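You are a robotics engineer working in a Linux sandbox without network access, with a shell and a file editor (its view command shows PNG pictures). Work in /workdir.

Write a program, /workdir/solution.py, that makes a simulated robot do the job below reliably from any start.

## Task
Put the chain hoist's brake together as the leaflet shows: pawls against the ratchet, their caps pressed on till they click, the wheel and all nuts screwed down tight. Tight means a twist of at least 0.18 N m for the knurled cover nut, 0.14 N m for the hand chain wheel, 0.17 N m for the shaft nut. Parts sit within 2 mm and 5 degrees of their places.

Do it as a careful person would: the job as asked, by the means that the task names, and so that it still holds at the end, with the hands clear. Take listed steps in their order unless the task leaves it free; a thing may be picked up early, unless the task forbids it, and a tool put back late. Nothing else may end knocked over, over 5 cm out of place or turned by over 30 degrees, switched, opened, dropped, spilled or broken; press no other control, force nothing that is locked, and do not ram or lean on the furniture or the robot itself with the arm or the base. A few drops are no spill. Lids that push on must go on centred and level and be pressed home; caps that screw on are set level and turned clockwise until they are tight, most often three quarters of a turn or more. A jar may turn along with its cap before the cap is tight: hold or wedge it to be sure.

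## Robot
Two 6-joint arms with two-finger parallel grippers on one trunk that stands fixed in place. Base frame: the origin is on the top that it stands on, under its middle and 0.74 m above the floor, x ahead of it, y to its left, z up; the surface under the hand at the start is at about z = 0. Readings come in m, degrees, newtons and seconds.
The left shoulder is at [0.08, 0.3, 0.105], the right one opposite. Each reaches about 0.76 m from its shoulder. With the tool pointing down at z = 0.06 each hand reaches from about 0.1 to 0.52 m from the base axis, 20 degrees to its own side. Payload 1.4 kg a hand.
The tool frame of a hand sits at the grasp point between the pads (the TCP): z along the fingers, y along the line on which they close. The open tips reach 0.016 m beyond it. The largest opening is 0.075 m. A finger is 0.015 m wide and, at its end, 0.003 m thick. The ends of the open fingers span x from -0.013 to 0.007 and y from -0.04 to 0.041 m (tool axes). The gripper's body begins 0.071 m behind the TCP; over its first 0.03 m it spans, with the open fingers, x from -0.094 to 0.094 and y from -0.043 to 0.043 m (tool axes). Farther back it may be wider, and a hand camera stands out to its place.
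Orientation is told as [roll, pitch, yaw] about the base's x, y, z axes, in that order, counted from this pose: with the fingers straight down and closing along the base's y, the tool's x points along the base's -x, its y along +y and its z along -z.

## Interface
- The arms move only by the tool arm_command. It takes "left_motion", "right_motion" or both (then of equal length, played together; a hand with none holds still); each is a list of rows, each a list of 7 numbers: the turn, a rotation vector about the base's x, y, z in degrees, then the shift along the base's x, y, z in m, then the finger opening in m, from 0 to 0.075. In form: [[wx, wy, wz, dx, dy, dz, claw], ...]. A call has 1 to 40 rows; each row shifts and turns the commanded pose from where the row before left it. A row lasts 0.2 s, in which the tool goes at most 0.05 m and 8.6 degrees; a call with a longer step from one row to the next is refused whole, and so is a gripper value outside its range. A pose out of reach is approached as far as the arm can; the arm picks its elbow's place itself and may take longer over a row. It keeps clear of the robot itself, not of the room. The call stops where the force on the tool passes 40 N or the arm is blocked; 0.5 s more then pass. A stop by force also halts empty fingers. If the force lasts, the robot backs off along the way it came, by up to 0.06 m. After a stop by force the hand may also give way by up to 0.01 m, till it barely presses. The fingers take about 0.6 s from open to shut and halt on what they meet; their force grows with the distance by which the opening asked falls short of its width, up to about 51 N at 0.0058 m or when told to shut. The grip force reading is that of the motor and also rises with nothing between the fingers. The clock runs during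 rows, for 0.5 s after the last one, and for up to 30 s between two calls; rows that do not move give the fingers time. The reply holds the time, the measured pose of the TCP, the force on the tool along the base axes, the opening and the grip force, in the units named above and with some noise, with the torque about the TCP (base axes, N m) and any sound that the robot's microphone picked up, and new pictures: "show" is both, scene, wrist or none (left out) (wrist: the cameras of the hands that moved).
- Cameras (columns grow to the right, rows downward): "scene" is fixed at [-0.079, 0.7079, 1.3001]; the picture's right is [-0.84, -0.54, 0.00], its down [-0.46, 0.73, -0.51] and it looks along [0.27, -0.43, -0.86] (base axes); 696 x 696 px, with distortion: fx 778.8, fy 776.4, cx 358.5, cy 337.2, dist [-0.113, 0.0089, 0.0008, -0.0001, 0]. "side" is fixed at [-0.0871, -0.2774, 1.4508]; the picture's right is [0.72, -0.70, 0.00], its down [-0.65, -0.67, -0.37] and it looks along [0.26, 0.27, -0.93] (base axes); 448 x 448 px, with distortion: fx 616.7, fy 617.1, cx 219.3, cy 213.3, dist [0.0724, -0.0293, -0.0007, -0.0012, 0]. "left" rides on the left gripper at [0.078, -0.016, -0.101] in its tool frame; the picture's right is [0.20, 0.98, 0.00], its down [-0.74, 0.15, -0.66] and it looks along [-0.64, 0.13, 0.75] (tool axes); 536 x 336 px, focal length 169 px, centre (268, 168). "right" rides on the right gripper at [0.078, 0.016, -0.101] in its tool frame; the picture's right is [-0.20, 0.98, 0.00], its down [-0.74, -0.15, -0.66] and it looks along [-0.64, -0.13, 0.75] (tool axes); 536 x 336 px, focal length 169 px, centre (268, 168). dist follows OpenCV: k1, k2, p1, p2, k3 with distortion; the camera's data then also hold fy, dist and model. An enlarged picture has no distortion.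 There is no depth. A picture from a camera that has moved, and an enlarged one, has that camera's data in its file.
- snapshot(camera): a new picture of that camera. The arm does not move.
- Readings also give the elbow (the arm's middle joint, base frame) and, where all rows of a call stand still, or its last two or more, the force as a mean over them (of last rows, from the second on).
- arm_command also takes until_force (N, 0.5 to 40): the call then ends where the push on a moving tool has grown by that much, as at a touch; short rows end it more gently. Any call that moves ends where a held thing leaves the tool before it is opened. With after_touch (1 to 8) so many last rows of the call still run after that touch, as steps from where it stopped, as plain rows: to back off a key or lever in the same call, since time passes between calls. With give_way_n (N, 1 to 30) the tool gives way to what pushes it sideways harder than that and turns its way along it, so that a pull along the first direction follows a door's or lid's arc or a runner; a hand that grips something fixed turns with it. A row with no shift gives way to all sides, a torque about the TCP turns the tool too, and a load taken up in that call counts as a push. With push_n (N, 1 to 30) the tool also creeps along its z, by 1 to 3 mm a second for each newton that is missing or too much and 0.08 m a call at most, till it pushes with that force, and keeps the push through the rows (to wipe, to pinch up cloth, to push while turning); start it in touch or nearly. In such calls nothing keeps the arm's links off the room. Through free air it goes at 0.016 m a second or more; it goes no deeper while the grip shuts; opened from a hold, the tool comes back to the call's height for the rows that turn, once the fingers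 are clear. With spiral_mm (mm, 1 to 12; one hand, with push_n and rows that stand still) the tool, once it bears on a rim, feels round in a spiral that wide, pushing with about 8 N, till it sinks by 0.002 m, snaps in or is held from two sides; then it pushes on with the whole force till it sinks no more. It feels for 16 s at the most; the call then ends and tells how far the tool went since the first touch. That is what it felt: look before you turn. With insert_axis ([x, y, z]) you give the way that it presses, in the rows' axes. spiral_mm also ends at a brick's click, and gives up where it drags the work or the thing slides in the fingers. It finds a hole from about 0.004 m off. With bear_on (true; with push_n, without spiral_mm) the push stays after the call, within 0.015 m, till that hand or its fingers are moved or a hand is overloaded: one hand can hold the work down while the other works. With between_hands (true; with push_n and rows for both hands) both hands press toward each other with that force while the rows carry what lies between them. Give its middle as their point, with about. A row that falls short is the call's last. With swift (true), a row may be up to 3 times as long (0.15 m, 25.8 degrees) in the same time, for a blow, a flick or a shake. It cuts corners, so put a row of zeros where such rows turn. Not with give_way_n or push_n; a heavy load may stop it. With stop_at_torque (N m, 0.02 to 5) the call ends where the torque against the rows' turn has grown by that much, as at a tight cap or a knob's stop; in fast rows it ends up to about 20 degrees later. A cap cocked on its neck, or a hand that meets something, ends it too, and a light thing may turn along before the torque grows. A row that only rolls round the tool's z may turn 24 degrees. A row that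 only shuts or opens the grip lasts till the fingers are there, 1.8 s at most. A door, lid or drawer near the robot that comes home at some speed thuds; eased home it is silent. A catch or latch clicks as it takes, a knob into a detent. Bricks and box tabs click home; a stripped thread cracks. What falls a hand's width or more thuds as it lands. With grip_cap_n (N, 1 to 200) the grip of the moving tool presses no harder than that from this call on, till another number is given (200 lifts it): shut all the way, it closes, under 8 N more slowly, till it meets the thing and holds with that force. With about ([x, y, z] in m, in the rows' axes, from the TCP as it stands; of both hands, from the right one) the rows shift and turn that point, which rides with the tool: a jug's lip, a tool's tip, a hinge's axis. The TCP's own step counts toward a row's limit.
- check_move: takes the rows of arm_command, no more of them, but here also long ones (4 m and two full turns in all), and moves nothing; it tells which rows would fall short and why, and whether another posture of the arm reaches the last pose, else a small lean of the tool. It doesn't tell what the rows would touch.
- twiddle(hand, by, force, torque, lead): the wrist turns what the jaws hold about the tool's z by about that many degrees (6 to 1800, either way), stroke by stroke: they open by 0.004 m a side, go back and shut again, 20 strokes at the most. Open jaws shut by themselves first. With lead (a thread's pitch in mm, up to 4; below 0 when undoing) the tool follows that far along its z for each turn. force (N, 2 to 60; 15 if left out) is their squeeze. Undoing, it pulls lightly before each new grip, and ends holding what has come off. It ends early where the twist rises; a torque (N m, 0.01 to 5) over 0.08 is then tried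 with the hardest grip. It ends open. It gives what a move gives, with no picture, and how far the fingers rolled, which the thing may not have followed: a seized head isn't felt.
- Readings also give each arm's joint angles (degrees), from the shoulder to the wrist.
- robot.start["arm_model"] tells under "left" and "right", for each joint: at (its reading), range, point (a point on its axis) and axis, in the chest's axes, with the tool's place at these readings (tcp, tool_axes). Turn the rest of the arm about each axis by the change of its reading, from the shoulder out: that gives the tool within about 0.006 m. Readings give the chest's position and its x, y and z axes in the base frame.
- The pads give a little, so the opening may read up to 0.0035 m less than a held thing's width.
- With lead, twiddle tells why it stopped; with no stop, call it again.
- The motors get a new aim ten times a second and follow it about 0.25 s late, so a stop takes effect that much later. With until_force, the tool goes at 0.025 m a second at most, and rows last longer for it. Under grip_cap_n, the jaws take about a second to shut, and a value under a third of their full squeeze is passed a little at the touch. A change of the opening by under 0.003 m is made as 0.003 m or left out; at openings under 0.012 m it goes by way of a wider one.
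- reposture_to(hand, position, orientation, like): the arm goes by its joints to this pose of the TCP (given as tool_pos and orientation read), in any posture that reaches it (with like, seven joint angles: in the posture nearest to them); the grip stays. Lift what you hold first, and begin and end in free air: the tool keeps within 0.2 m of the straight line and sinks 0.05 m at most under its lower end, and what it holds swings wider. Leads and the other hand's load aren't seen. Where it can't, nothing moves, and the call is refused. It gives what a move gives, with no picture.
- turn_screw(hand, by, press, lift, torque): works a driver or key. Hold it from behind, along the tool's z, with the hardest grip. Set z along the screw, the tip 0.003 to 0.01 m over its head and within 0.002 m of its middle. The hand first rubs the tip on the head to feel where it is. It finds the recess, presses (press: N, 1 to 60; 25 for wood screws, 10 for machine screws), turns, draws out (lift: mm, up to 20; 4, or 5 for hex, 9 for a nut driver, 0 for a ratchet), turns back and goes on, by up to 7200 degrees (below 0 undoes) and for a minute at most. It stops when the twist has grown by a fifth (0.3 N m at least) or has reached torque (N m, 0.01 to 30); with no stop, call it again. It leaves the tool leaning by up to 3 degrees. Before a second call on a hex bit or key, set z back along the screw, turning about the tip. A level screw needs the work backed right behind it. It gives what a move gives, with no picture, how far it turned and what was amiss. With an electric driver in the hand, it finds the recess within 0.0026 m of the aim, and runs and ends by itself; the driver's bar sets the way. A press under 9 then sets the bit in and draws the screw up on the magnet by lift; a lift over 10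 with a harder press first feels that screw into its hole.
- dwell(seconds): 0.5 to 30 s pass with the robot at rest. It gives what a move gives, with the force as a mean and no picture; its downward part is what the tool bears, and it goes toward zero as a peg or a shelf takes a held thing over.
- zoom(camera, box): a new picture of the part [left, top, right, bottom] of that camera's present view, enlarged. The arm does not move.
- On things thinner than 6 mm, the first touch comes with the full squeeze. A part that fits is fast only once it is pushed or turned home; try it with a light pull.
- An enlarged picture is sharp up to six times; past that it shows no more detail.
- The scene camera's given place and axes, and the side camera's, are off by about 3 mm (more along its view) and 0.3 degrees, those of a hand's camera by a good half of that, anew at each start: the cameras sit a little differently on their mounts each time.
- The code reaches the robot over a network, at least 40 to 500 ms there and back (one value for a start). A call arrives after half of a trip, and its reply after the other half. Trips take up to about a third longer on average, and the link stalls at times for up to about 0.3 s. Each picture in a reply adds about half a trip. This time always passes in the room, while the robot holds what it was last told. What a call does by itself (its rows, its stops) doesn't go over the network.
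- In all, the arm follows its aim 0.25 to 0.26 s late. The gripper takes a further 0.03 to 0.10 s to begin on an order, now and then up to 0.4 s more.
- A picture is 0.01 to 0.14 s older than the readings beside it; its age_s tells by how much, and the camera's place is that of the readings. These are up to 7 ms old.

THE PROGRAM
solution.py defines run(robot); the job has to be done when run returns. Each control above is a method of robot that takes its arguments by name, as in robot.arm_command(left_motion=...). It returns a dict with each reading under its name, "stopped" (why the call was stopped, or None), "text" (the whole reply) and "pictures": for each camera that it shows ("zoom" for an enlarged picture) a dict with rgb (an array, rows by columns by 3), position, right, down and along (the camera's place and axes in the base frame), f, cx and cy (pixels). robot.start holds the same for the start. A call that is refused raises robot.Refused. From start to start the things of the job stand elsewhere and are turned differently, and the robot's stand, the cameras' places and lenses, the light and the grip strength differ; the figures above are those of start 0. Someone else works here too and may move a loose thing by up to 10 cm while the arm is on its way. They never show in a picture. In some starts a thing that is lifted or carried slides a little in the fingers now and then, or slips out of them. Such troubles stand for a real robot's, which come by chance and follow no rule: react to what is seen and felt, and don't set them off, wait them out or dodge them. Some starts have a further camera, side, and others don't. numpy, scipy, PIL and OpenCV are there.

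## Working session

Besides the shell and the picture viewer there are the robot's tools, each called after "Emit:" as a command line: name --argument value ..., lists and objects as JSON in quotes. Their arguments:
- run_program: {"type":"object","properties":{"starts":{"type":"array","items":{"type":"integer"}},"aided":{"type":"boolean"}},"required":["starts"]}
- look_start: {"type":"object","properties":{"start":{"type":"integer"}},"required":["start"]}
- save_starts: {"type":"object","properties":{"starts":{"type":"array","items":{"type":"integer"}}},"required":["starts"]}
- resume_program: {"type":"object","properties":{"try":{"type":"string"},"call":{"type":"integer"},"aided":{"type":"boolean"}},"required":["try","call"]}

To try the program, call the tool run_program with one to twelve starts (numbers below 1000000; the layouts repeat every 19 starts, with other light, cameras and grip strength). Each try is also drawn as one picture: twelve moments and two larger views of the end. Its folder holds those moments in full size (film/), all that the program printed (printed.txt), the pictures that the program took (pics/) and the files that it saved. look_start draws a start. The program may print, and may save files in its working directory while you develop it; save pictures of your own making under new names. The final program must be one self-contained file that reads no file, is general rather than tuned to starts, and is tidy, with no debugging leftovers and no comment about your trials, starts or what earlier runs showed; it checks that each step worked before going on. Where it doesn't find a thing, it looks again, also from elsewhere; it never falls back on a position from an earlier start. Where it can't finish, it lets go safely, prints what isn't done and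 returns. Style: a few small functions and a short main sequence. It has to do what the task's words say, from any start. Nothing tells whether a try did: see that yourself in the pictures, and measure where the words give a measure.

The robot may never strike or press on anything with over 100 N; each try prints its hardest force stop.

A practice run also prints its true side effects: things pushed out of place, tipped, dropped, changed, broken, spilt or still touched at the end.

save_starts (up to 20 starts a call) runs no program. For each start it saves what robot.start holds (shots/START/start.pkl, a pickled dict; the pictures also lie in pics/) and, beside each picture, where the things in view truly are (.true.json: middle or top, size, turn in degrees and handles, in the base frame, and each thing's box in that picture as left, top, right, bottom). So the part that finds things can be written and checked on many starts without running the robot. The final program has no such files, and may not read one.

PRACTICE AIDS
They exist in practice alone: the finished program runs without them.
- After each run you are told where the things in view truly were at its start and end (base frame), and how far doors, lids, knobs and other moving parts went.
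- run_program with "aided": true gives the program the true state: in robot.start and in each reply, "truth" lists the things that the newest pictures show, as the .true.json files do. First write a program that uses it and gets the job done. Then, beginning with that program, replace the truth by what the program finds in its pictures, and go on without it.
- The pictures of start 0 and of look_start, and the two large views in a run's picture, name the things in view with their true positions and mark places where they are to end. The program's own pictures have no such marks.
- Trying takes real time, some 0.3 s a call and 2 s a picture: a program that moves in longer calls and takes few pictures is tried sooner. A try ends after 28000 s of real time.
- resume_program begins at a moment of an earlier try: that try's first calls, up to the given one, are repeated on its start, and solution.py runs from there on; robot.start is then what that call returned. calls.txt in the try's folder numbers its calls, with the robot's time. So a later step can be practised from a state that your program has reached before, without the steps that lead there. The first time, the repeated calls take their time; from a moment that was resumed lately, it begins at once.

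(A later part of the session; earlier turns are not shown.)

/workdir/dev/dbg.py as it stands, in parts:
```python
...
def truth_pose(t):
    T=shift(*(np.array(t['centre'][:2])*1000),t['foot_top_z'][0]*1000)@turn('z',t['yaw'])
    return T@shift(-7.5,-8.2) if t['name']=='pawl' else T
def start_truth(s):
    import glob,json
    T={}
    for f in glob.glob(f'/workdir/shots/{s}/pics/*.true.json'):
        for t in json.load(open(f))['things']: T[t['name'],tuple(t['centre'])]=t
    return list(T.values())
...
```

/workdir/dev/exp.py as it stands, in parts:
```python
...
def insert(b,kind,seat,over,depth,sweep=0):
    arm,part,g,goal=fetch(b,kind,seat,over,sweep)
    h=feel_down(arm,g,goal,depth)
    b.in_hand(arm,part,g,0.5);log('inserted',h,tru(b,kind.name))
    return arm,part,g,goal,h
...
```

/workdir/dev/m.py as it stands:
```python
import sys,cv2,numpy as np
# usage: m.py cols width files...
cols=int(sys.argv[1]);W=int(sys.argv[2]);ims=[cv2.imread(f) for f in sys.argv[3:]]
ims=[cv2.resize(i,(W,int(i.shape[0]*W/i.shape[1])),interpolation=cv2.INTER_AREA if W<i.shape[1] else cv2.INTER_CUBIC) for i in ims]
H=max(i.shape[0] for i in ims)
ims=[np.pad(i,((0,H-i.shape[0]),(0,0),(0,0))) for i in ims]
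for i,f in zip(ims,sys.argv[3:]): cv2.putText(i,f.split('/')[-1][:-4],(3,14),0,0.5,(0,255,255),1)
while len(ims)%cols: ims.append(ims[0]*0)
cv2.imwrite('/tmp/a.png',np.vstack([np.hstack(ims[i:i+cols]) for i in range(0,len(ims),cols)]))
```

```bash
cd /workdir; cat src/h_skills.py src/i_main.py
```

```text
# ---------------------------------------------------------------- handling

def shut(carry):
    carry.arm.jaws(0)
    if not carry.held:
        raise Trouble(f"the {carry.part.kind.name} is not between the fingers")


def grip(bench, carry, on_pin=False):
    """Closes the hand on a part that lies about or sits on its pin."""
    def locate(doubt):
        if on_pin:
            bench.gauge(arm, screens=part.screens(1))
        else:
            bench.sight(arm, part, doubt)

    arm, part, kind = carry.arm, carry.part, carry.part.kind
    bench.carry = carry
    bench.bad_grips.append((arm, part.pose @ carry.grasp))
    bench.travel(arm, arm.highest(part.pose @ carry.grasp, 50), kind.width + 30)
    locate(7)
    above = shift(z=np.ptp(kind.bounds(part.pose)[:, 2]) - kind.tips + 4)
    arm.move(arm.highest(above @ part.pose @ carry.grasp, 8), opening=kind.width + 2 * MARGIN)
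    arm.settle(above @ part.pose @ carry.grasp, 2)
    locate(1.5)
    arm.settle(above @ part.pose @ carry.grasp, 1.2)
    arm.move(part.pose @ carry.grasp, pace=4)
    shut(carry)
    carry.grasp = inv(part.pose) @ arm.tool
    carry.grasp = carry.grasp @ shift(y=inv(carry.grasp)[1, 3])
    trace("grip", arm)


def take(bench, carry):
    grip(bench, carry)
    carry.arm.move(carry.arm.highest(carry.arm.aim(), 30), pace=12)
    bench.check_grasp(carry)
    bench.bad_grips.clear()


def release(carry):
    """Takes the strain off the arm, so that it does not spring, and opens the hand a little."""
    arm = carry.arm
    if carry.held:
        arm.move(carry.tool(max(carry.height, -0.5), carry.yaw), pace=4)
    if arm.opening == 0:
        carry.part.pose = levelled(carry.pose)
    arm.jaws(max(arm.width, carry.part.kind.width + MARGIN))


def let_go(carry):
    release(carry)
    carry.arm.move(carry.arm.highest(carry.arm.tool, 40), pace=15)


def creep(carry, floor, free=np.inf):
    """Goes down with a light push till the part bears or is at the floor. Above free, it is kept centred."""
    arm, height = carry.arm, carry.height
    while carry.held:
        wanted = max(height - (10 if height > free + 10 else 3.5), floor - 2)
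        if height > free:
            arm.trim(0.4)
            arm.move(carry.tool(wanted), pace=4)
        else:
            arm.move(shift(z=wanted - (inv(carry.goal) @ arm.aim() @ inv(carry.grasp))[2, 3]) @ arm.aim(), pace=1.8)
        trace(f"creep {(inv(carry.goal) @ carry.pose)[:3, 3]} {arm.reply[arm.side + '_contact_force']}")
        if carry.height > height - 1 or wanted <= floor - 2:
            return carry.height
        height = carry.height
    raise Trouble(f"the {carry.part.kind.name} came out of the hand")


def put_down(bench, carry):
    """Sets a held part on the table."""
    bench.travel(carry.arm, carry.arm.highest(carry.tool(0), 25))
    creep(carry, -8, 6)
    let_go(carry)
    carry.part.pose[2, 3], carry.part.astray = 0, False
    bench.carry = None


def pull(bench, carry):
    """Pulls a part over the table with the fingertips."""
    arm, part, way = carry.arm, carry.part, shift(*(carry.goal - carry.part.pose)[:2, 3])
    bench.carry = carry
    bench.travel(arm, arm.highest(part.pose @ carry.grasp, 50), OPEN)
    bench.sight(arm, part, 7)
    arm.jaws(carry.opening)
    arm.settle(shift(z=part.kind.height) @ part.pose @ carry.grasp, 2)
    arm.move(shift(z=-1) @ part.pose @ carry.grasp, pace=6)
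    arm.move(way @ arm.aim(), pace=8)
    arm.move(arm.highest(shift(*-0.1 * way[:2, 3]) @ arm.aim(), 40), pace=10)
    part.pose = way @ part.pose
    trace("pulled", arm)
    find_again(bench, part)


def set_aside(bench, carry):
    """Lets a held part go close above a free place on the table."""
    kind, solids = carry.part.kind, bench.solids(carry.part)
    carry.goal = landing(carry.arm, kind, carry.grasp, free_spots(kind, solids, carry.pose, 60), solids)[1]
    bench.travel(carry.arm, carry.arm.highest(carry.tool(0), 25))
    carry.arm.settle(carry.tool(0), 1.5)
    let_go(carry)


def fetch(bench, step):
    """Brings a part for a step to above its seat, by way of the table where one grip will not do."""
    def best(planner, *details, limit=np.inf):
        ways = [way for part in bench.all_of(step.kind) for way in planner(bench.arms, part, bench.solids(part), *details)]
        return bench.first_allowed(way for way in best_first(ways) if way.cost < limit)

    for _ in range(6):
        if carry := best(carries, step.goal(bench), step.rise, step.sweeps, limit=9):
            trace(f"FETCH {step.kind.name} {carry.arm.side} {carry.cost:.1f} tilt {180 - lean_of(carry.grasp):.0f} sweep {carry.sweep}")
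            take(bench, carry)
            bench.travel(carry.arm, carry.arm.highest(carry.tool(step.clear), 11))
            return carry
        if carry := best(relays, step.goal(bench), step.rise, step.sweeps):
            trace(f"RELAY {step.kind.name} {carry.arm.side} {carry.cost:.1f} {carry.goal[:2, 3]}")
            take(bench, carry)
            put_down(bench, carry)
        elif carry := best(turnovers):
            trace(f"TURNOVER {step.kind.name} {carry.arm.side} {carry.cost:.1f} {lean_of(carry.part.pose):.0f} to {lean_of(carry.goal):.0f} {carry.goal[:3, 3]}")
            take(bench, carry)
            set_aside(bench, carry)
            find_again(bench, carry.part)
        elif carry := best(pulls):
            trace(f"PULL {step.kind.name} {carry.arm.side} {carry.cost:.1f} {carry.goal[:2, 3]}")
            pull(bench, carry)
        else:
            break
    bench.bad_grips.clear()
    for part in bench.all_of(step.kind):
        find_again(bench, part)
    raise Trouble(f"there is no way to grip the {step.kind.name}")


def grip_on_pin(bench, step, part):
    """Takes hold again of a part that is on its pin."""
    for _ in range(2):
        ways = carries(bench.arms, part, bench.solids(part), step.goal(bench), step.rise, step.sweeps)
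        if carry := bench.first_allowed(way for way in ways if step.swing or abs(yaw_of(inv(way.goal) @ part.pose)) < 30):
            trace(f"REGRIP {step.kind.name} {carry.arm.side} {carry.cost:.1f} tilt {180 - lean_of(carry.grasp):.0f}")
            grip(bench, carry, on_pin=True)
            bench.check_grasp(carry)
            return carry
        bench.bad_grips.clear()
    raise Trouble(f"there is no way to grip the {step.kind.name} on its pin")


def regrip(carry, height, yaw):
    """Opens the hand and closes it again at another height and turn."""
    arm = carry.arm
    arm.jaws(carry.part.kind.width + 14)
    arm.follow(carry.tool(height, np.linspace(carry.yaw, yaw, 13)[1:]))
    if norm(difference(arm.aim(), arm.tool)[3:]) > 1.5:
        arm.trim(0.8)
        arm.move(carry.tool(height, yaw))
    shut(carry)


def align(bench, carry, height, bias):
    """Centres the held part over its seat by pictures. Its distance from the camera is the least sure, and is
    taken as greater by the bias."""
    arm = carry.arm
    bench.check_grasp(carry)
    for hand in bench.arms:
        hand.heard = ""
    ray = apply(inv(carry.pose), arm.camera()[:3, 3])[:2]
    carry.grasp = shift(*bias * ray / norm(ray)) @ carry.grasp
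    for _ in range(4):
        arm.settle(carry.tool(height), 1)
        before = carry.pose
        bench.gauge(arm, screens=Part(carry.part.kind, levelled(before)).screens(1))
        if norm(difference(before, carry.pose)[3:]) < 0.6:
            break
    trace(f"aligned {untwist(inv(carry.goal) @ carry.pose)}", arm)


def let_slide(bench, carry, step):
    """Loosens the grip on a part that binds on its pin, so that it finds its own way down, and takes it again."""
    height = carry.height
    release(carry)
    for guess in (step.rest, height):
        offset = bench.find_on_pin(carry, guess, [2, 2, 12, .5, .5, 3], carry.arm)
        if offset is not None:
            regrip(carry, offset[2, 3], yaw_of(offset))
            return
    raise Trouble(f"the {step.kind.name} binds on its pin")


def lower(bench, carry, step, bias=0):
    """Lowers a part over its pin as far as it slides. Where it bears on a rim, the hand feels round for the hole."""
    arm = carry.arm
    for width in (3.5, 4.5, 3, 6):
        if carry.height > step.clear:
            align(bench, carry, step.clear + 3, bias)
        for _ in range(4):
            if creep(carry, step.rest, step.free) < step.rest + 2:
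                return
            if carry.height < step.guided:
                let_slide(bench, carry, step)
            else:
                arm.bear_down(8, spiral_mm=width)
            trace(f"spiral {untwist(inv(carry.goal) @ carry.pose)}", arm)
            if carry.height < step.rest + 2:
                return
            if not arm.reply["stopped"]:
                break
        withdraw(carry, step)
    raise Trouble(f"the {step.kind.name} does not go over its pin")


def withdraw(carry, step):
    """Lifts the part off its pin."""
    arm = carry.arm
    arm.move(carry.tool(carry.height + 1, carry.yaw), pace=4)
    arm.move(arm.highest(arm.aim(), step.clear + 10 - carry.height), pace=8)
    arm.command = arm.reading


# ---------------------------------------------------------------- the ways of fitting a part

def slide_on(bench, carry, step):
    lower(bench, carry, step)
    let_go(carry)


def engage_pawl(bench, carry, step):
    """Puts a pawl on clear of the teeth and swings it against them."""
    lower(bench, carry, step)
    arm = carry.arm
    arm.move(carry.tool(-0.5, carry.yaw), pace=4)
    bench.measure_grasp(carry)
    for _ in range(3):
        if abs(step.swing - carry.yaw) > 0.4:
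            arm.move(arm.aim() @ inv(carry.grasp) @ turn("z", step.swing - carry.yaw) @ carry.grasp, swing=2)
    trace(f"swung {untwist(inv(carry.goal) @ carry.pose)}")
    let_go(carry)


def press_cap(bench, carry, step):
    """Sets a cap on its stud and presses it ever harder till it clicks."""
    lower(bench, carry, step)
    for force in (12, 20, 30, 30):
        if carry.held and not bench.clicked:
            carry.arm.bear_down(force, 1.6)
            trace(f"pressed {force} {untwist(inv(carry.goal) @ carry.pose)} {carry.arm.heard}", carry.arm)
    let_go(carry)
    if not bench.clicked:
        raise Trouble("the pawl cap does not click")


def stroke(carry, height, pitch, start, torque, swing):
    """Turns the part clockwise along its thread, and tells whether it ran free."""
    yaws = np.linspace(start, -carry.sweep, 13)[1:]
    free = carry.arm.follow(carry.tool(height + pitch * (yaws - start) / 360, yaws), stop_at_torque=torque, swing=swing)
    trace(f"stroke {free} {untwist(inv(carry.goal) @ carry.pose)} {carry.arm.reply[carry.arm.side + '_torque']}", carry.arm)
    return free


def is_caught(carry):
    """Tries with a light pull whether the part is on its thread."""
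    arm, before, start = carry.arm, carry.height, carry.arm.tool
    arm.move(shift(z=7) @ start, pace=2)
    trace(f"pulled {before:.1f} {carry.height - before:.1f} {arm.reply[arm.side + '_contact_force']}", arm)
    caught = carry.height < before + 3.2 and carry.held
    if caught:
        arm.move(start)
    return caught


def start_thread(bench, carry, step):
    """Sets a part on its thread and turns it till it has caught."""
    if carry.height < step.rest + 2 and is_caught(carry):
        return
    for bias in (0, 0, 1, -1, 2, -2):
        if carry.height < step.clear + 5:
            withdraw(carry, step)
        carry.arm.follow(carry.tool(carry.height, np.linspace(carry.yaw, 0, 9)))
        lower(bench, carry, step, bias)
        stroke(carry, min(carry.height, step.rest) - 1.5, step.pitch, carry.yaw, 0.3, 5)
        if is_caught(carry):
            return
    withdraw(carry, step)
    raise Trouble(f"the {step.kind.name} does not catch on its thread")


def screw_on(bench, carry, step):
    """Screws a part down, stroke by stroke, till it has twice withstood more than the twist that is asked for."""
    height = min(carry.height, step.rest - step.pitch * carry.sweep / 360)
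    start_thread(bench, carry, step)
    free = True
    for _ in range(50):
        start = min(0, (carry.yaw - 10) % 60 - 50)
        regrip(carry, height, start)
        stopped, free = not free, stroke(carry, height, step.pitch, start, *((0.25, 6) if free else (0.35, 1.5)))
        if stopped and not free and carry.yaw > start - 15:
            let_go(carry)
            return
        height = max(0, height + step.pitch * (carry.yaw - start) / 360)
    raise Trouble(f"the {step.kind.name} does not get tight")


# ---------------------------------------------------------------- the job

@dataclass(eq=False)
class Step:
    """A part's seat on the plate, and heights above that seat: of its pin's tip, of where it comes to rest before
    it is pressed or screwed, down to which it hangs free round the pin, and from which it slides on by itself.
    A pawl is put on short by its swing."""
    kind: Kind
    skill: callable
    seat: np.ndarray
    clear: float
    rest: float = 0
    free: float = np.inf
    guided: float = 0
    pitch: float = 0
    swing: float = 0

    @property
    def rise(self):
        return self.clear + 11

    @property
    def sweeps(self):
        return (120, 90) if self.pitch else (0,)

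    def goal(self, bench):
        return bench.hoist @ shift(z=PLATE) @ self.seat


BRAKE = [Step(HUB, slide_on, shift(), 72),
         Step(DISC, slide_on, shift(z=6), 66, free=15),
         Step(BUSH, slide_on, shift(z=9), 63, free=12),
         Step(RATCHET, slide_on, shift(z=9), 63, free=10),
         Step(DISC, slide_on, shift(z=15), 57, free=6)]
PAWLS = [Step(PAWL, engage_pawl, turn("z", side) @ shift(STUD, 0, 8) @ turn("z", 86), 15.5, swing=5.5)
         for side in (0, 180)]
CAPS = [Step(CAP, press_cap, shift(side * STUD, 0, 16), 7.5, rest=2) for side in (1, -1)]
DRIVE = [Step(WHEEL, screw_on, shift(z=19), 53, rest=12, guided=45, pitch=4),
         Step(WASHER, slide_on, shift(z=59), 13),
         Step(SHAFT_NUT, screw_on, shift(z=63), 9, rest=8.5, pitch=1.4),
         Step(GUARD, slide_on, shift(z=62) @ turn("z", 90), 11),
         *(Step(COVER_NUT, screw_on, shift(0, side * POST, 79), 8, rest=8, pitch=1.3) for side in (1, -1))]
STEPS = BRAKE + PAWLS + CAPS + DRIVE


def sits_right(bench, carry, step, arm=None):
    offset = bench.find_on_pin(carry, 0, [5, 5, 5, .5, .5, .7] if step.swing else [1, 1, 8, .5, .5, 2], arm)
    return offset is not None and offset[2, 3] < 1.9 and (not step.swing or abs(yaw_of(offset) - step.swing + 0.3) < 2.5)


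def check_seat(bench, carry, step, arm=None):
    """Makes sure that a part that has been let go sits in its place, if need be by a look from elsewhere."""
    part = carry.part
    if not (sits_right(bench, carry, step, arm) or sits_right(bench, carry, step)):
        raise Trouble(f"the {step.kind.name} does not sit right")
    part.pose = turned_like(carry.goal, part.pose)
    part.fitted, bench.carry = True, None
    trace("DONE", None, None, bench, step)


def empty_hand(bench, step):
    """Leaves a held part on its pin if it is on it, else on the table."""
    carry = bench.carry
    on_pin = norm(carry.pose[:2, 3] - step.goal(bench)[:2, 3]) < 12 and carry.height < step.clear - 1
    if carry.held and not on_pin:
        set_aside(bench, carry)
    else:
        let_go(carry)


def recover(bench, step):
    """Finds the part again after a mishap, and gives it if it is on its pin."""
    carry, seat = bench.carry, step.goal(bench)[:2, 3]
    if carry is None:
        return None
    empty_hand(bench, step)
    if norm(carry.goal[:2, 3] - seat) < 1 and norm(carry.part.pose[:2, 3] - seat) < 45:
        for height, doubt in ((step.rest, 2), (step.clear / 2, step.clear / 3)):
            if bench.find_on_pin(carry, height, [4, 4, 20, 1.5, 1.5, doubt]) is not None:
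                return carry.part
    find_again(bench, carry.part)
    return None


def fit_part(bench, step):
    on_pin = recover(bench, step)
    if not bench.all_of(step.kind):
        bench.parts.append(Part(step.kind, bench.hoist))
        find_again(bench, bench.parts[-1])
    carry = grip_on_pin(bench, step, on_pin) if on_pin else fetch(bench, step)
    step.skill(bench, carry, step)
    check_seat(bench, carry, step, carry.arm)
    return carry


def persist(tries, action, bench, *details):
    """Does something, and tries again after a mishap."""
    for left in reversed(range(tries)):
        try:
            return action(bench, *details)
        except (Trouble, bench.robot.Refused) as trouble:
            trace(f"TROUBLE {trouble}", None, None, bench, *details)
            if not left:
                raise
            print(f"Mishap: {trouble}.")


def check_again(bench, carry, step):
    """Puts a fitted part right if later work has moved it."""
    carry.part.fitted, bench.carry = False, carry
    try:
        check_seat(bench, carry, step)
    except Trouble as trouble:
        trace(f"TROUBLE {trouble}", None, None, bench, step)
        persist(12, fit_part, bench, step)


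def clear_hands(bench, step):
    try:
        if bench.carry:
            empty_hand(bench, step)
        bench.make_way()
    except (Trouble, bench.robot.Refused) as trouble:
        print(f"The hands are not clear: {trouble}.")


def run(robot):
    bench, done, step = Bench(robot), {}, STEPS[0]
    try:
        persist(2, survey, bench)
        for step in STEPS:
            done[step] = persist(12, fit_part, bench, step)
            if step is CAPS[-1]:
                for step in PAWLS:
                    check_again(bench, done[step], step)
    except (Trouble, robot.Refused) as trouble:
        left = [other.kind.name for other in STEPS if other is step or other not in done]
        print(f"Stopped: {trouble}. Not done: {', '.join(left)}.")
    clear_hands(bench, step)
```

```bash
cd /workdir; cat dev/ev.sh; cat dev/sub.py; cat dev/inject.py; ls runs | tail -20; sed -n 1,200p dev/dbg.py
```

```text
#!/bin/bash
# ev.sh run start from to
awk -v a=$3 -v b=$4 '$1>=a && $1<=b' /workdir/runs/$1_start$2/dev.txt | grep -v " gauge \| exact \| creep " | awk '!($3=="found" && $4<0.25)' | sed -E 's/ +/ /g; s/\[ /[/g; s/^([0-9]+) [0-9.]+ /\1 /; s/was stopped on its way: the held thing left the tool//; s/(found|sight|held|inspect)( left| right)? ([0-9.]+) \[[^]]*\]/\1\2 \3/' | cut -c1-${5:-150}
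def sub(f,*pairs):
    s=open('/workdir/src/'+f).read()
    for a,b in zip(pairs[::2],pairs[1::2]):
        assert s.count(a)==1,(f,a,s.count(a))
        s=s.replace(a,b)
    open('/workdir/src/'+f,'w').write(s)
"""dev only: makes parts slip at a random way after the grip"""
import numpy as np, dbg
class Slippery:
    def __init__(s,robot,chance,seed=0,only=None,ways=(15,260)):
        s.r=robot;s.start=robot.start;s.Refused=robot.Refused;s.chance=chance;s.rg=np.random.default_rng(seed);s.left=None;s.w=0;s.ways=ways;s.armed=False
    def __getattr__(s,n): return getattr(s.r,n)
    def arm(s):
        s.left=s.rg.uniform(*s.ways) if s.rg.random()<s.chance else None
    def arm_command(s,**k):
        side='left' if 'left_motion' in k else 'right';key=side+'_motion';m=np.array(k[key],float)
        if m[-1,6]>0: s.left=None
        if s.left is not None and len(k)==1:
            d=np.cumsum(np.linalg.norm(m[:,3:6],axis=1))*1000
            if d[-1]>s.left:
                i=int(np.argmax(d>s.left));m=m[:i+2];m[i:,6]=min(.075,s.w+0.005);s.left=None
                s.r.arm_command(**{key:m.tolist()});r=dict(s.r.arm_command(**{key:[[0]*7]}));r['stopped']='the held thing left the tool (injected)'
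                dbg.log('INJECTED',r[side+'_tool_pos']);return r
            s.left-=d[-1]
        r=s.r.arm_command(**k);s.w=r[side+'_width'];return r
def install(robot,chance,seed=0,only=None,**k):
    import core
    spy=dbg.begin(robot);sl=Slippery(spy,chance,seed,**k);t=core.trace
    def trace(what,*a):
        if what in ('DONE','SURVEYED'): sl.fresh=True
        if what.startswith(('FETCH','RELAY')) and sl.fresh: sl.fresh=False;sl.armed=only is None or any(what[6:].startswith(o+' left') or what[6:].startswith(o+' right') for o in only)
        if what=='grip' and sl.armed: sl.armed=False;sl.arm()
        t(what,*a)
    core.trace=trace
    return sl
038_start0
038_start1
038_start10
038_start13
038_start4
038_start8
039_start1
039_start10
039_start13
039_start8
040_start0
040_start13
040_start3
040_start8
041_start10
041_start12
041_start14
041_start15
041_start4
041_start6
import pickle,time,os,sys
from core import *
import core
np.set_printoptions(precision=2,suppress=True,linewidth=170)
HOISTS={**{k:(360,50,0) for k in (0,5,6,11,12,15,16,17)},**{k:(360,150,0) for k in (1,2,9)},3:(310,100,0),**{k:(360,-150,0) for k in (4,7,14)},8:(360,-100,0),13:(310,0,0),18:(360,200,-45),10:(355,140,-45)}
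def layout(): return int(os.getcwd().split('start')[-1].split('_')[0])%19
def hoist_pose(k): x,y,a=HOISTS[k];return shift(x,y)@turn('z',a)
def tp(p,yaw,tilt): return shift(*p)@turn('z',yaw)@turn('y',-tilt)@DOWN
def draw(view,model,pose,k=1,col=(0,255,0),im=None):
    if im is None: im=cv2.resize((255*(view.rgb/255)**0.7).astype(np.uint8),None,fx=k,fy=k,interpolation=cv2.INTER_CUBIC)
    P,t=outline(model,pose,view);uv=view.pixels(apply(pose,P))
    for u,v in (uv[view.shows(uv)]+0.5)*k-0.5: cv2.circle(im,(int(u*8),int(v*8)),6,col,-1,cv2.LINE_AA,3)
    return im
def sheet(ims,cols,f='/tmp/a.png'):
    H=max(i.shape[0] for i in ims);W=max(i.shape[1] for i in ims)
    ims=[np.pad(i,((0,H-i.shape[0]),(0,W-i.shape[1]),(0,0))) for i in ims]
    while len(ims)%cols: ims.append(ims[0]*0)
    cv2.imwrite(f,np.vstack([np.hstack(ims[i:i+cols]) for i in range(0,len(ims),cols)])[...,::-1])
def jgo(arm,T,**k):
    q=arm.motors_for(T);assert leeway(q)>0,q
    n=int(np.abs(q-arm.motors).max()/4)+2
    return arm.run(np.linspace(arm.motors,q,n)[1:],**k)
def slim(v):
    return dict(rgb=v.rgb,f=v.lens[0,0],fy=v.lens[1,1],cx=v.lens[0,2],cy=v.lens[1,2]),v.pose,v.screens
KINDS={k.name:k for k in (HOIST,REST,LEAFLET,HUB,DISC,BUSH,RATCHET,PAWL,CAP,WHEEL,WASHER,SHAFT_NUT,GUARD,COVER_NUT)}
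def truth_pose(t):
    T=shift(*(np.array(t['centre'][:2])*1000),t['foot_top_z'][0]*1000)@turn('z',t['yaw'])
    return T@shift(-7.5,-8.2) if t['name']=='pawl' else T
def start_truth(s):
    import glob,json
    T={}
    for f in glob.glob(f'/workdir/shots/{s}/pics/*.true.json'):
        for t in json.load(open(f))['things']: T[t['name'],tuple(t['centre'])]=t
    return list(T.values())
class Rb:
    def __init__(s,k): s.start=pickle.load(open(f'/workdir/shots/{k}/start.pkl','rb'))
STD=('chest','time_s')+tuple(f'{a}_{b}' for a in ('left','right') for b in ('tool_pos','orientation','contact_force','torque','width','finger_force','joint','elbow','mean'))+('left joints allow','right joints allow')
def start_no(): return int(os.getcwd().split('start')[-1].split('_')[0])
class Spy:
    """counts calls, logs"""
    def __init__(s,robot,n=0): s.r=robot;s.start=robot.start;s.Refused=robot.Refused;s.n=n;s.truth=robot.start.get('truth');s.t=0
    def __getattr__(s,name):
        if name.startswith('__'): raise AttributeError(name)
        def f(**k):
            r=getattr(s.r,name)(**k);s.n+=1;s.t=r.get('time_s',s.t)
            if r.get('truth') and name!='arm_command': s.truth=r['truth']
            if name=='arm_command':
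                side='left' if 'left_motion' in k else 'right';m=np.array(k[side+'_motion'])
                extra=[l for l in r['text'].split('\n') if not l.startswith(STD)]
                print(s.n,s.t,side[0],len(m),(m[:,:6].sum(0)*[1,1,1,1e3,1e3,1e3]).round(1).tolist(),round(m[-1,6]*1e3,1),{a:b for a,b in k.items() if 'motion' not in a},'->',(np.array(r[side+'_tool_pos'])*1e3).round(1).tolist(),'F',r[side+'_contact_force'],'M',r[side+'_torque'],'w',round(r[side+'_width']*1e3,1),r[side+'_finger_force'],' '.join(extra)[:200],file=CALLS,flush=True)
            return r
        return f
LOG=CALLS=None;SPY=None
def begin(robot,n=0):
    global LOG,CALLS,SPY
    LOG=open('dev.txt','w');CALLS=open('moves.txt','w');os.makedirs('tr',exist_ok=True);SPY=Spy(robot,n);core.trace=trace_;return SPY
def log(*a): print(SPY.n,SPY.t,*a,file=LOG,flush=True);print('#',*a,file=CALLS,flush=True)
def trace_(what,arm=None,view=None,model=None,found=None,guess=None,*more):
    if view is None and model is not None:
        b=model
        if found is None and what!='SURVEYED': return log(what)
        if what=='SURVEYED':
            log(what,'hoist',b.hoist[:2,3],round(yaw_of(b.hoist),1));T=[t for t in SPY.start.get('truth') or []]
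            for p in b.parts:
                c=[(norm(truth_pose(t)[:2,3]-p.pose[:2,3]),t) for t in T if t['name']==p.kind.name]
                log('   ',p.kind.name,p.pose[:3,3],round(yaw_of(p.pose)),*([] if not c else ['err',p.pose[:2,3]-truth_pose(min(c,key=lambda x:x[0])[1])[:2,3]]))
        elif SPY.start.get('truth'):
            b.robot.snapshot(camera='scene');n=found.kind.name
            log(what,n,[(t['centre'],t['yaw'],t['tilt'],t['foot_top_z']) for t in SPY.truth if t['name']==n] if what!='DONE' else tru(b,n)+(tru(b,'pawl') if n=='pawl cap' else []))
        else: log(what,found.kind.name)
        if what.startswith('TROUBLE'):
            if b.carry: cv2.imwrite(f'tr/{SPY.n:04d}_TROUBLE_w.jpg',b.carry.arm.look(b.carry.pose[:3,3],70).rgb[...,::-1])
            p=SPY.start['pictures']['scene'];z=enlarge(b.robot,'scene',View(p),b.carry.pose[:3,3] if b.carry else b.hoist[:3,3],200)
            cv2.imwrite(f'tr/{SPY.n:04d}_TROUBLE_s.jpg',z.rgb[...,::-1])
        else: save(b,what if what=='SURVEYED' else str([i for i,s in enumerate(core.STEPS) if s is found][0]))
        return
    if view is None: return log(what,*([] if arm is None else [arm.side,'w',round(arm.width,1),arm.reply['stopped'] and arm.reply['stopped'][:70]]))
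    log(what,arm.side if arm else '',round(found.score,2),untwist(inv(guess)@found.pose),found.pose[:3,3],*[round(m,2) if isinstance(m,float) else m for m in more])
    cv2.imwrite(f'tr/{SPY.n:04d}_{what}.jpg',draw(view,model,found.pose)[...,::-1])
    if what!='exact': pickle.dump((what,slim(view),model,found,guess,arm and arm.motors,arm and arm.side,arm and arm.tool),open(f'tr/{SPY.n:04d}_{what}.pkl','wb'))
def peek(bench,name,point=None,radius=95,cams=('scene','side')):
    for c in cams:
        p=bench.pics[c];z=enlarge(bench.robot,c,View(p),bench.hoist[:3,3]+[0,0,120] if point is None else point,radius,p['dist'])
        cv2.imwrite(f'tr/{SPY.n:04d}_{name}_{c}.jpg',(255*(z['rgb'][...,::-1]/255)**0.7).astype(np.uint8))
    for t in SPY.truth or []:
        if norm(np.array(t['centre'][:2])*1e3-bench.hoist[:2,3])<100: log('  truth',t['name'],t['centre'],t['yaw'],t['tilt'],t['foot_top_z'])
def save(bench,name):
    r=bench.robot;bench.robot=None;fv=bench.first_views;bench.first_views={}
    for a in bench.arms: a.robot=None
    pickle.dump((bench,SPY.n),open(f'ck_{name}.pkl','wb'));print('CHECKPOINT',name,SPY.n,file=CALLS)
    bench.robot=r;bench.first_views=fv
    for a in bench.arms: a.robot=r
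def load(robot,f):
    bench,n=pickle.load(open(f,'rb'));r=begin(robot,n);bench.robot=r
    for a in bench.arms: a.robot=r
    for p in bench.parts: p.kind=KINDS[p.kind.name]
    return bench
def aided_bench(robot):
    b=Bench(begin(robot));b.pics=robot.start['pictures'];b.hoist=hoist_pose(layout());TT=robot.start['truth']
    b.parts=[Part(KINDS[t['name']],truth_pose(t)) for t in TT if t['name'] in KINDS]
    b.fixtures=[x.placed(b.hoist) for x in HOIST+HOIST_STAND+HOIST_ROOM]+[x.placed(truth_pose(t)) for t in TT if 'rest' in t['name'] for x in REST]
    for a in b.arms: log('fingers',a.find_fingers())
    return b

def tiles(b,cam='scene',n=3):
    p=b.pics[cam];H,W=p['rgb'].shape[:2];out=[]
    for i in range(n):
        for j in range(n):
            x0,y0=j*W*0.7/(n-1),i*H*0.7/(n-1)
            out.append(b.robot.zoom(camera=cam,box=[int(x0),int(y0),int(x0+0.3*W),int(y0+0.3*H)])['pictures']['zoom'])
    return out
def by_truth(b,part):
    for a in b.arms[:1]: b.robot.snapshot(camera='scene')
    others=[p for p in b.parts if p.kind is part.kind and p is not part]
    c=[t for t in SPY.truth if t['name']==part.kind.name and all(norm(truth_pose(t)[:2,3]-p.pose[:2,3])>10 or abs(truth_pose(t)[2,3]-p.pose[2,3])>5 for p in others)]
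    log('by_truth',c)
    if c: part.pose=truth_pose(c[0])
def tru(b,name):
    return [(t['centre'],t['yaw'],t['tilt'],t['foot_top_z']) for t in SPY.truth or [] if t['name']==name and norm(np.array(t['centre'][:2])*1e3-b.hoist[:2,3])<100]
```

```bash
cd /workdir; grep -n "pawl\|wheel" runs/041_start10/dev.txt | cut -c1-200 | head -70; grep -n "wheel" runs/041_start4/dev.txt | cut -c1-220 | head -20
```

```text
18:26 49.3 found  0.6 [ 0.    0.    3.98 -7.55  1.24  0.  ] [ 244.13 -266.44    0.  ] wheel guard scene
19:27 49.3 found  0.66 [  0.     0.   -78.08  -2.48  -3.11   0.  ] [272.24 -94.85   0.  ] hand chain wheel scene
20:28 49.3 found  0.83 [  0.     0.   -12.02  -1.25   1.62   0.  ] [178.64 189.34   0.  ] pawl scene
21:29 49.3 found  0.57 [ 0.    0.    2.03 -1.72  0.44  0.  ] [245.98  22.76   0.  ] pawl scene
22:30 49.3 found  0.74 [ 0.    0.   26.51 -2.51 -1.56  0.  ] [163.49 -19.56   0.  ] pawl cap scene
23:31 49.3 found  0.73 [ 0.    0.   -2.75 -4.14 -5.13  0.  ] [  68.86 -101.13    0.  ] pawl cap scene
38:37 49.3     wheel guard [ 244.13 -266.44    0.  ] 136 err [3.13 5.56]
39:37 49.3     hand chain wheel [272.24 -94.85   0.  ] -78 err [2.24 3.15]
40:37 49.3     pawl [178.64 189.34   0.  ] -102 err [3.1  2.29]
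41:37 49.3     pawl [245.98  22.76   0.  ] -88 err [2.78 3.86]
42:37 49.3     pawl cap [163.49 -19.56   0.  ] 27 err [3.49 3.44]
43:37 49.3     pawl cap [  68.86 -101.13    0.  ] -3 err [3.86 4.87]
238:393 479.7 FETCH pawl left 5.0 tilt 15 sweep 0
241:404 493.9 TROUBLE the pawl is not between the fingers pawl [([0.182, 0.178, 0.004], -102.0, 0, [0.0, 0.008]), ([0.239, -0.002, 0.004], -172.0, 1, [0.0, 0.009])]
242:411 504.4 found  0.81 [-0.44  0.07  7.68  0.98  1.6  -0.01] [244.57   6.58  -0.01] pawl scene
245:418 581.0 FETCH pawl left 4.8 tilt 25 sweep 0
251:435 606.5 TROUBLE the left arm was stopped on its way: the held thing left the tool (injected) pawl [([0.182, 0.178, 0.004], -102.0, 0, [0.0, 0.008]), ([0.229, 0.076, 0.004], 70.0, 180, [0.0, 0.00
252:442 614.2 found  0.82 [-103.14  147.51    0.28   15.18    9.81    9.21] [221.8   75.48   9.21] pawl scene
255:448 671.6 FETCH pawl left 6.9 tilt 10 sweep 0
279:494 737.5 DONE pawl [([0.393, 0.112, 0.097], 46.0, 7, [0.091, 0.104])]
280:496 746.4 TURNOVER pawl right 31.9 179 to 80 [476.44 -88.4   42.47]
285:523 786.3 found  0.73 [64.29 63.23  4.18 -6.44  0.41  7.57] [ 420.75 -255.25    7.57] pawl scene
288:528 830.0 TURNOVER pawl right 14.7 92 to 37 [ 481.14 -147.34    7.62]
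291:543 869.6 TROUBLE the pawl is not between the fingers pawl [([0.393, 0.112, 0.097], 46.0, 7, [0.091, 0.104]), ([0.409, -0.25, 0.01], 131.0, 90, [-0.013, 0.034])]
292:550 877.5 found  0.76 [67.58 59.5  -0.41 -5.88  2.65  8.46] [ 414.23 -254.69    8.46] pawl scene
295:555 919.1 TURNOVER pawl right 17.9 93 to 49 [ 474.19 -184.31    9.5 ]
298:568 952.5 TROUBLE the pawl is not between the fingers pawl [([0.393, 0.112, 0.097], 46.0, 7, [0.091, 0.104]), ([0.409, -0.249, 0.01], 121.0, 90, [-0.013, 0.034])]
299:575 960.2 found  0.77 [72.49 53.55 -8.06 -4.81  4.9   8.1 ] [ 411.97 -253.62    8.1 ] pawl scene
302:580 1002.2 TURNOVER pawl right 14.1 90 to 31 [ 450.58 -354.06    5.51]
308:600 1044.8 TROUBLE the pawl is not well in the hand pawl [([0.393, 0.112, 0.097], 46.0, 7, [0.091, 0.104]), ([0.412, -0.25, 0.027], 24.0, 0, [0.023, 0.032])]
309:615 1063.4 TROUBLE the right arm is kept from its way pawl [([0.393, 0.112, 0.097], 46.0, 7, [0.091, 0.104]), ([0.475, -0.131, 0.004], 18.0, 0, [0.0, 0.008])]
310:622 1071.0 found  0.65 [ 0.2  -0.07 18.49  0.07 -2.97 -0.29] [ 472.63 -136.13   -0.29] pawl scene
313:627 1112.9 RELAY pawl right 5.7 [394.7  -13.89]
325:654 1169.6 FETCH pawl left 3.2 tilt 25 sweep 0
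349:694 1214.0 DONE pawl [([0.393, 0.112, 0.097], 46.0, 7, [0.091, 0.104]), ([0.329, 0.157, 0.097], -134.0, 7, [0.09, 0.103])]
350:695 1214.0 FETCH pawl cap left 1.6 tilt 25 sweep 0
356:712 1235.0 TROUBLE the left arm was stopped on its way: the held thing left the tool (injected) pawl cap [([0.24, -0.047, 0.007], 43.0, 86, [-0.003, 0.018]), ([0.065, -0.106, 0.006], -124.0, 0, [0
357:719 1244.0 found  0.76 [-98.01  39.99 104.2    3.86  -4.1    8.41] [247.86 -46.1    8.41] pawl cap scene
360:724 1262.3 FETCH pawl cap left 1.8 tilt 20 sweep 0
378:758 1302.4 DONE pawl cap [([0.394, 0.101, 0.107], -36.0, 0, [0.102, 0.113]), ([0.393, 0.112, 0.097], 46.0, 2, [0.092, 0.102]), ([0.329, 0.157, 0.097], -134.0, 7, [0.09, 0.103])]
379:760 1315.0 PULL pawl cap right 2.3 [ 173.46 -121.8 ]
382:775 1341.6 found  0.8 [-101.71   41.12  101.48    2.5    -5.03    6.76] [ 195.5  -101.03    6.76] pawl cap scene
385:781 1378.3 TURNOVER pawl cap right 9.0 90 to 16 [ 460.68 -418.79   11.95]
390:808 1419.2 found  0.85 [ -1.99 179.91  -0.08  -2.17  -1.89  12.63] [ 379.83 -154.89   12.63] pawl cap scene
393:815 1460.8 TURNOVER pawl cap right 35.8 180 to 100 [ 222.32 -411.18   10.27]
398:846 1506.5 found  0.78 [ 63.16  73.27 -62.91  -0.54   6.     7.05] [ 390.46 -315.      7.05] pawl cap scene
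401:851 1523.0 TURNOVER pawl cap right 7.1 90 to 5 [ 392.97 -350.41   10.7 ]
406:874 1565.6 found  0.75 [-88.96  54.1   88.91   1.38  -6.33   7.09] [ 488.38 -210.33    7.09] pawl cap scene
409:879 1581.8 TURNOVER pawl cap right 6.4 90 to 11 [ 436.53 -170.39    2.36]
414:908 1627.8 found  0.72 [ 0.23 -0.19  4.22 -0.08  0.25 -0.21] [ 369.92 -323.75   -0.21] pawl cap scene
417:913 1643.9 FETCH pawl cap right 3.0 tilt 35 sweep 0
439:959 1696.6 DONE pawl cap [([0.327, 0.168, 0.107], -55.0, 0, [0.102, 0.113]), ([0.394, 0.101, 0.107], -36.0, 0, [0.102, 0.113]), ([0.393, 0.112, 0.097], 46.0, 2, [0.092, 0.102]), ([0.329, 0.157, 0.
444:964 1710.8 DONE pawl [([0.393, 0.112, 0.097], 46.0, 2, [0.092, 0.102]), ([0.329, 0.157, 0.097], -134.0, 2, [0.092, 0.102])]
449:968 1713.8 DONE pawl [([0.393, 0.112, 0.097], 46.0, 2, [0.092, 0.102]), ([0.329, 0.157, 0.097], -134.0, 2, [0.092, 0.102])]
450:969 1713.8 FETCH hand chain wheel left 2.6 tilt 30 sweep 120
453:986 1735.4 TROUBLE the hand chain wheel is not between the fingers hand chain wheel [([0.27, -0.108, 0.02], -116.0, 0, [0.0, 0.039])]
454:993 1746.0 found  0.71 [ 0.41  0.04  3.86 -3.87 -7.85 -4.52] [ 270.85 -106.35   -4.52] hand chain wheel scene
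458:1002 1783.1 FETCH hand chain wheel left 2.7 tilt 30 sweep 120
493:1084 1930.5 DONE hand chain wheel [([0.361, 0.134, 0.123], -8.0, 0, [0.104, 0.143])]
562:1267 2270.6 FETCH wheel guard right 4.1 tilt 40 sweep 0
568:1282 2291.3 TROUBLE the right arm was stopped on its way: the held thing left the tool (injected) wheel guard [([0.299, -0.081, 0.009], -25.0, 0, [0.0, 0.017])]
569:1289 2300.4 found  0.81 [-0.36 -0.07 -0.73  9.4   4.89 -6.53] [299.42 -80.64  -6.53] wheel guard scene
573:1298 2343.4 FETCH wheel guard right 4.0 tilt 40 sweep 0
588:1338 2410.3 TROUBLE the right arm is kept from its way wheel guard [([0.36, 0.134, 0.156], 46.0, 0, [0.147, 0.164])]
593:1348 2431.4 REGRIP wheel guard right 4.2 tilt 40
605:1368 2454.7 DONE wheel guard [([0.36, 0.134, 0.156], 45.0, 0, [0.147, 0.164])]
13:20 40.1 found  0.78 [ 0.    0.   -4.51 -0.54 -5.19  0.  ] [ 415.22 -549.99    0.  ] wheel guard scene
14:21 40.1 found  0.64 [ 0.    0.   -1.04  1.3   4.53  0.  ] [ 431.62 -337.52    0.  ] hand chain wheel scene
33:31 40.1     wheel guard [ 415.22 -549.99    0.  ] 91 err [-5.78  1.01]
34:31 40.1     hand chain wheel [ 431.62 -337.52    0.  ] -1 err [-5.38  0.48]
356:689 1008.6 FETCH hand chain wheel right 2.7 tilt 30 sweep 120
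359:702 1024.0 TROUBLE the hand chain wheel is not between the fingers hand chain wheel [([0.437, -0.338, 0.02], -91.0, 0, [0.0, 0.039])]
360:709 1030.9 found  0.57 [ -0.     0.01 -30.87   2.    -2.87  -0.84] [ 432.32 -338.15   -0.84] hand chain wheel scene
363:714 1040.3 FETCH hand chain wheel right 2.5 tilt 30 sweep 120
401:812 1204.2 DONE hand chain wheel [([0.36, -0.15, 0.123], -12.0, 0, [0.104, 0.143])]
477:1022 1577.9 FETCH wheel guard right 3.0 tilt 30 sweep 0
495:1062 1627.5 DONE wheel guard [([0.36, -0.149, 0.156], -90.0, 0, [0.147, 0.164])]
```

```bash
cd /workdir; sed -n 236,246p runs/041_start10/dev.txt | cut -c1-250; ls runs/041_start10/tr | sed -n '/^039/p;/^040/p'; python3 - <<'E'
import sys; sys.path.insert(0,'/workdir/dev')
import dbg
for t in dbg.start_truth(10):
    if t['name']=='pawl': print(t, dbg.truth_pose(t)[:2,3])
E
```

```text
391 479.7 SEAT 0.89 [-0.01  0.04 -1.17 -0.1  -0.3   0.29]
392 479.7 DONE friction disc [([0.361, 0.134, 0.093], -170.0, 0, [0.091, 0.094]), ([0.361, 0.134, 0.102], -23.0, 0, [0.1, 0.103])]
393 479.7 FETCH pawl left 5.0 tilt 15 sweep 0
395 485.4 sight left 0.52 [-0.06  0.09 13.33  3.32 -2.79  0.61] [243.31  19.34   0.61]
399 489.1 sight left 0.58 [ 0.08 -0.02 -0.04 -0.04  0.61  1.48] [244.04  19.23   1.48]
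404 493.9 TROUBLE the pawl is not between the fingers pawl [([0.182, 0.178, 0.004], -102.0, 0, [0.0, 0.008]), ([0.239, -0.002, 0.004], -172.0, 1, [0.0, 0.009])]
411 504.4 found  0.81 [-0.44  0.07  7.68  0.98  1.6  -0.01] [244.57   6.58  -0.01] pawl scene
413 527.2 inspect left 0.75 [ 0.23 -0.13  0.08  1.87  2.87  0.33] [243.1    3.48   0.29] 0.2
416 557.2 inspect right 0.81 [-0.23  0.22 -0.25  1.92 -1.19  1.55] [241.04   4.39   1.84] 0.47
418 581.0 FETCH pawl left 4.8 tilt 25 sweep 0
420 587.2 sight left 0.82 [ 1.06 -0.78  0.34 -1.59  0.46  0.09] [242.67   4.14   1.93]
0390_exact.jpg
0390_gauge.jpg
0390_gauge.pkl
0391_sight.jpg
0391_sight.pkl
0395_sight.jpg
0395_sight.pkl
0399_sight.jpg
0399_sight.pkl
0404_TROUBLE_w.jpg
0406_TROUBLE_s.jpg
{'name': 'pawl', 'centre': [0.182, 0.178, 0.004], 'size': [0.032, 0.034, 0.008], 'yaw': -102.0, 'tilt': 0, 'foot_top_z': [0.0, 0.008]} [175.54 187.04]
{'name': 'pawl', 'centre': [0.241, 0.008, 0.004], 'size': [0.032, 0.034, 0.008], 'yaw': -149.0, 'tilt': 0, 'foot_top_z': [0.0, 0.008]} [243.21  18.89]
```

```bash
cd /workdir; python3 dev/m.py 3 536 runs/041_start10/tr/0395_sight.jpg runs/041_start10/tr/0399_sight.jpg runs/041_start10/tr/0029_found.jpg
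```

```text
(no output)
```

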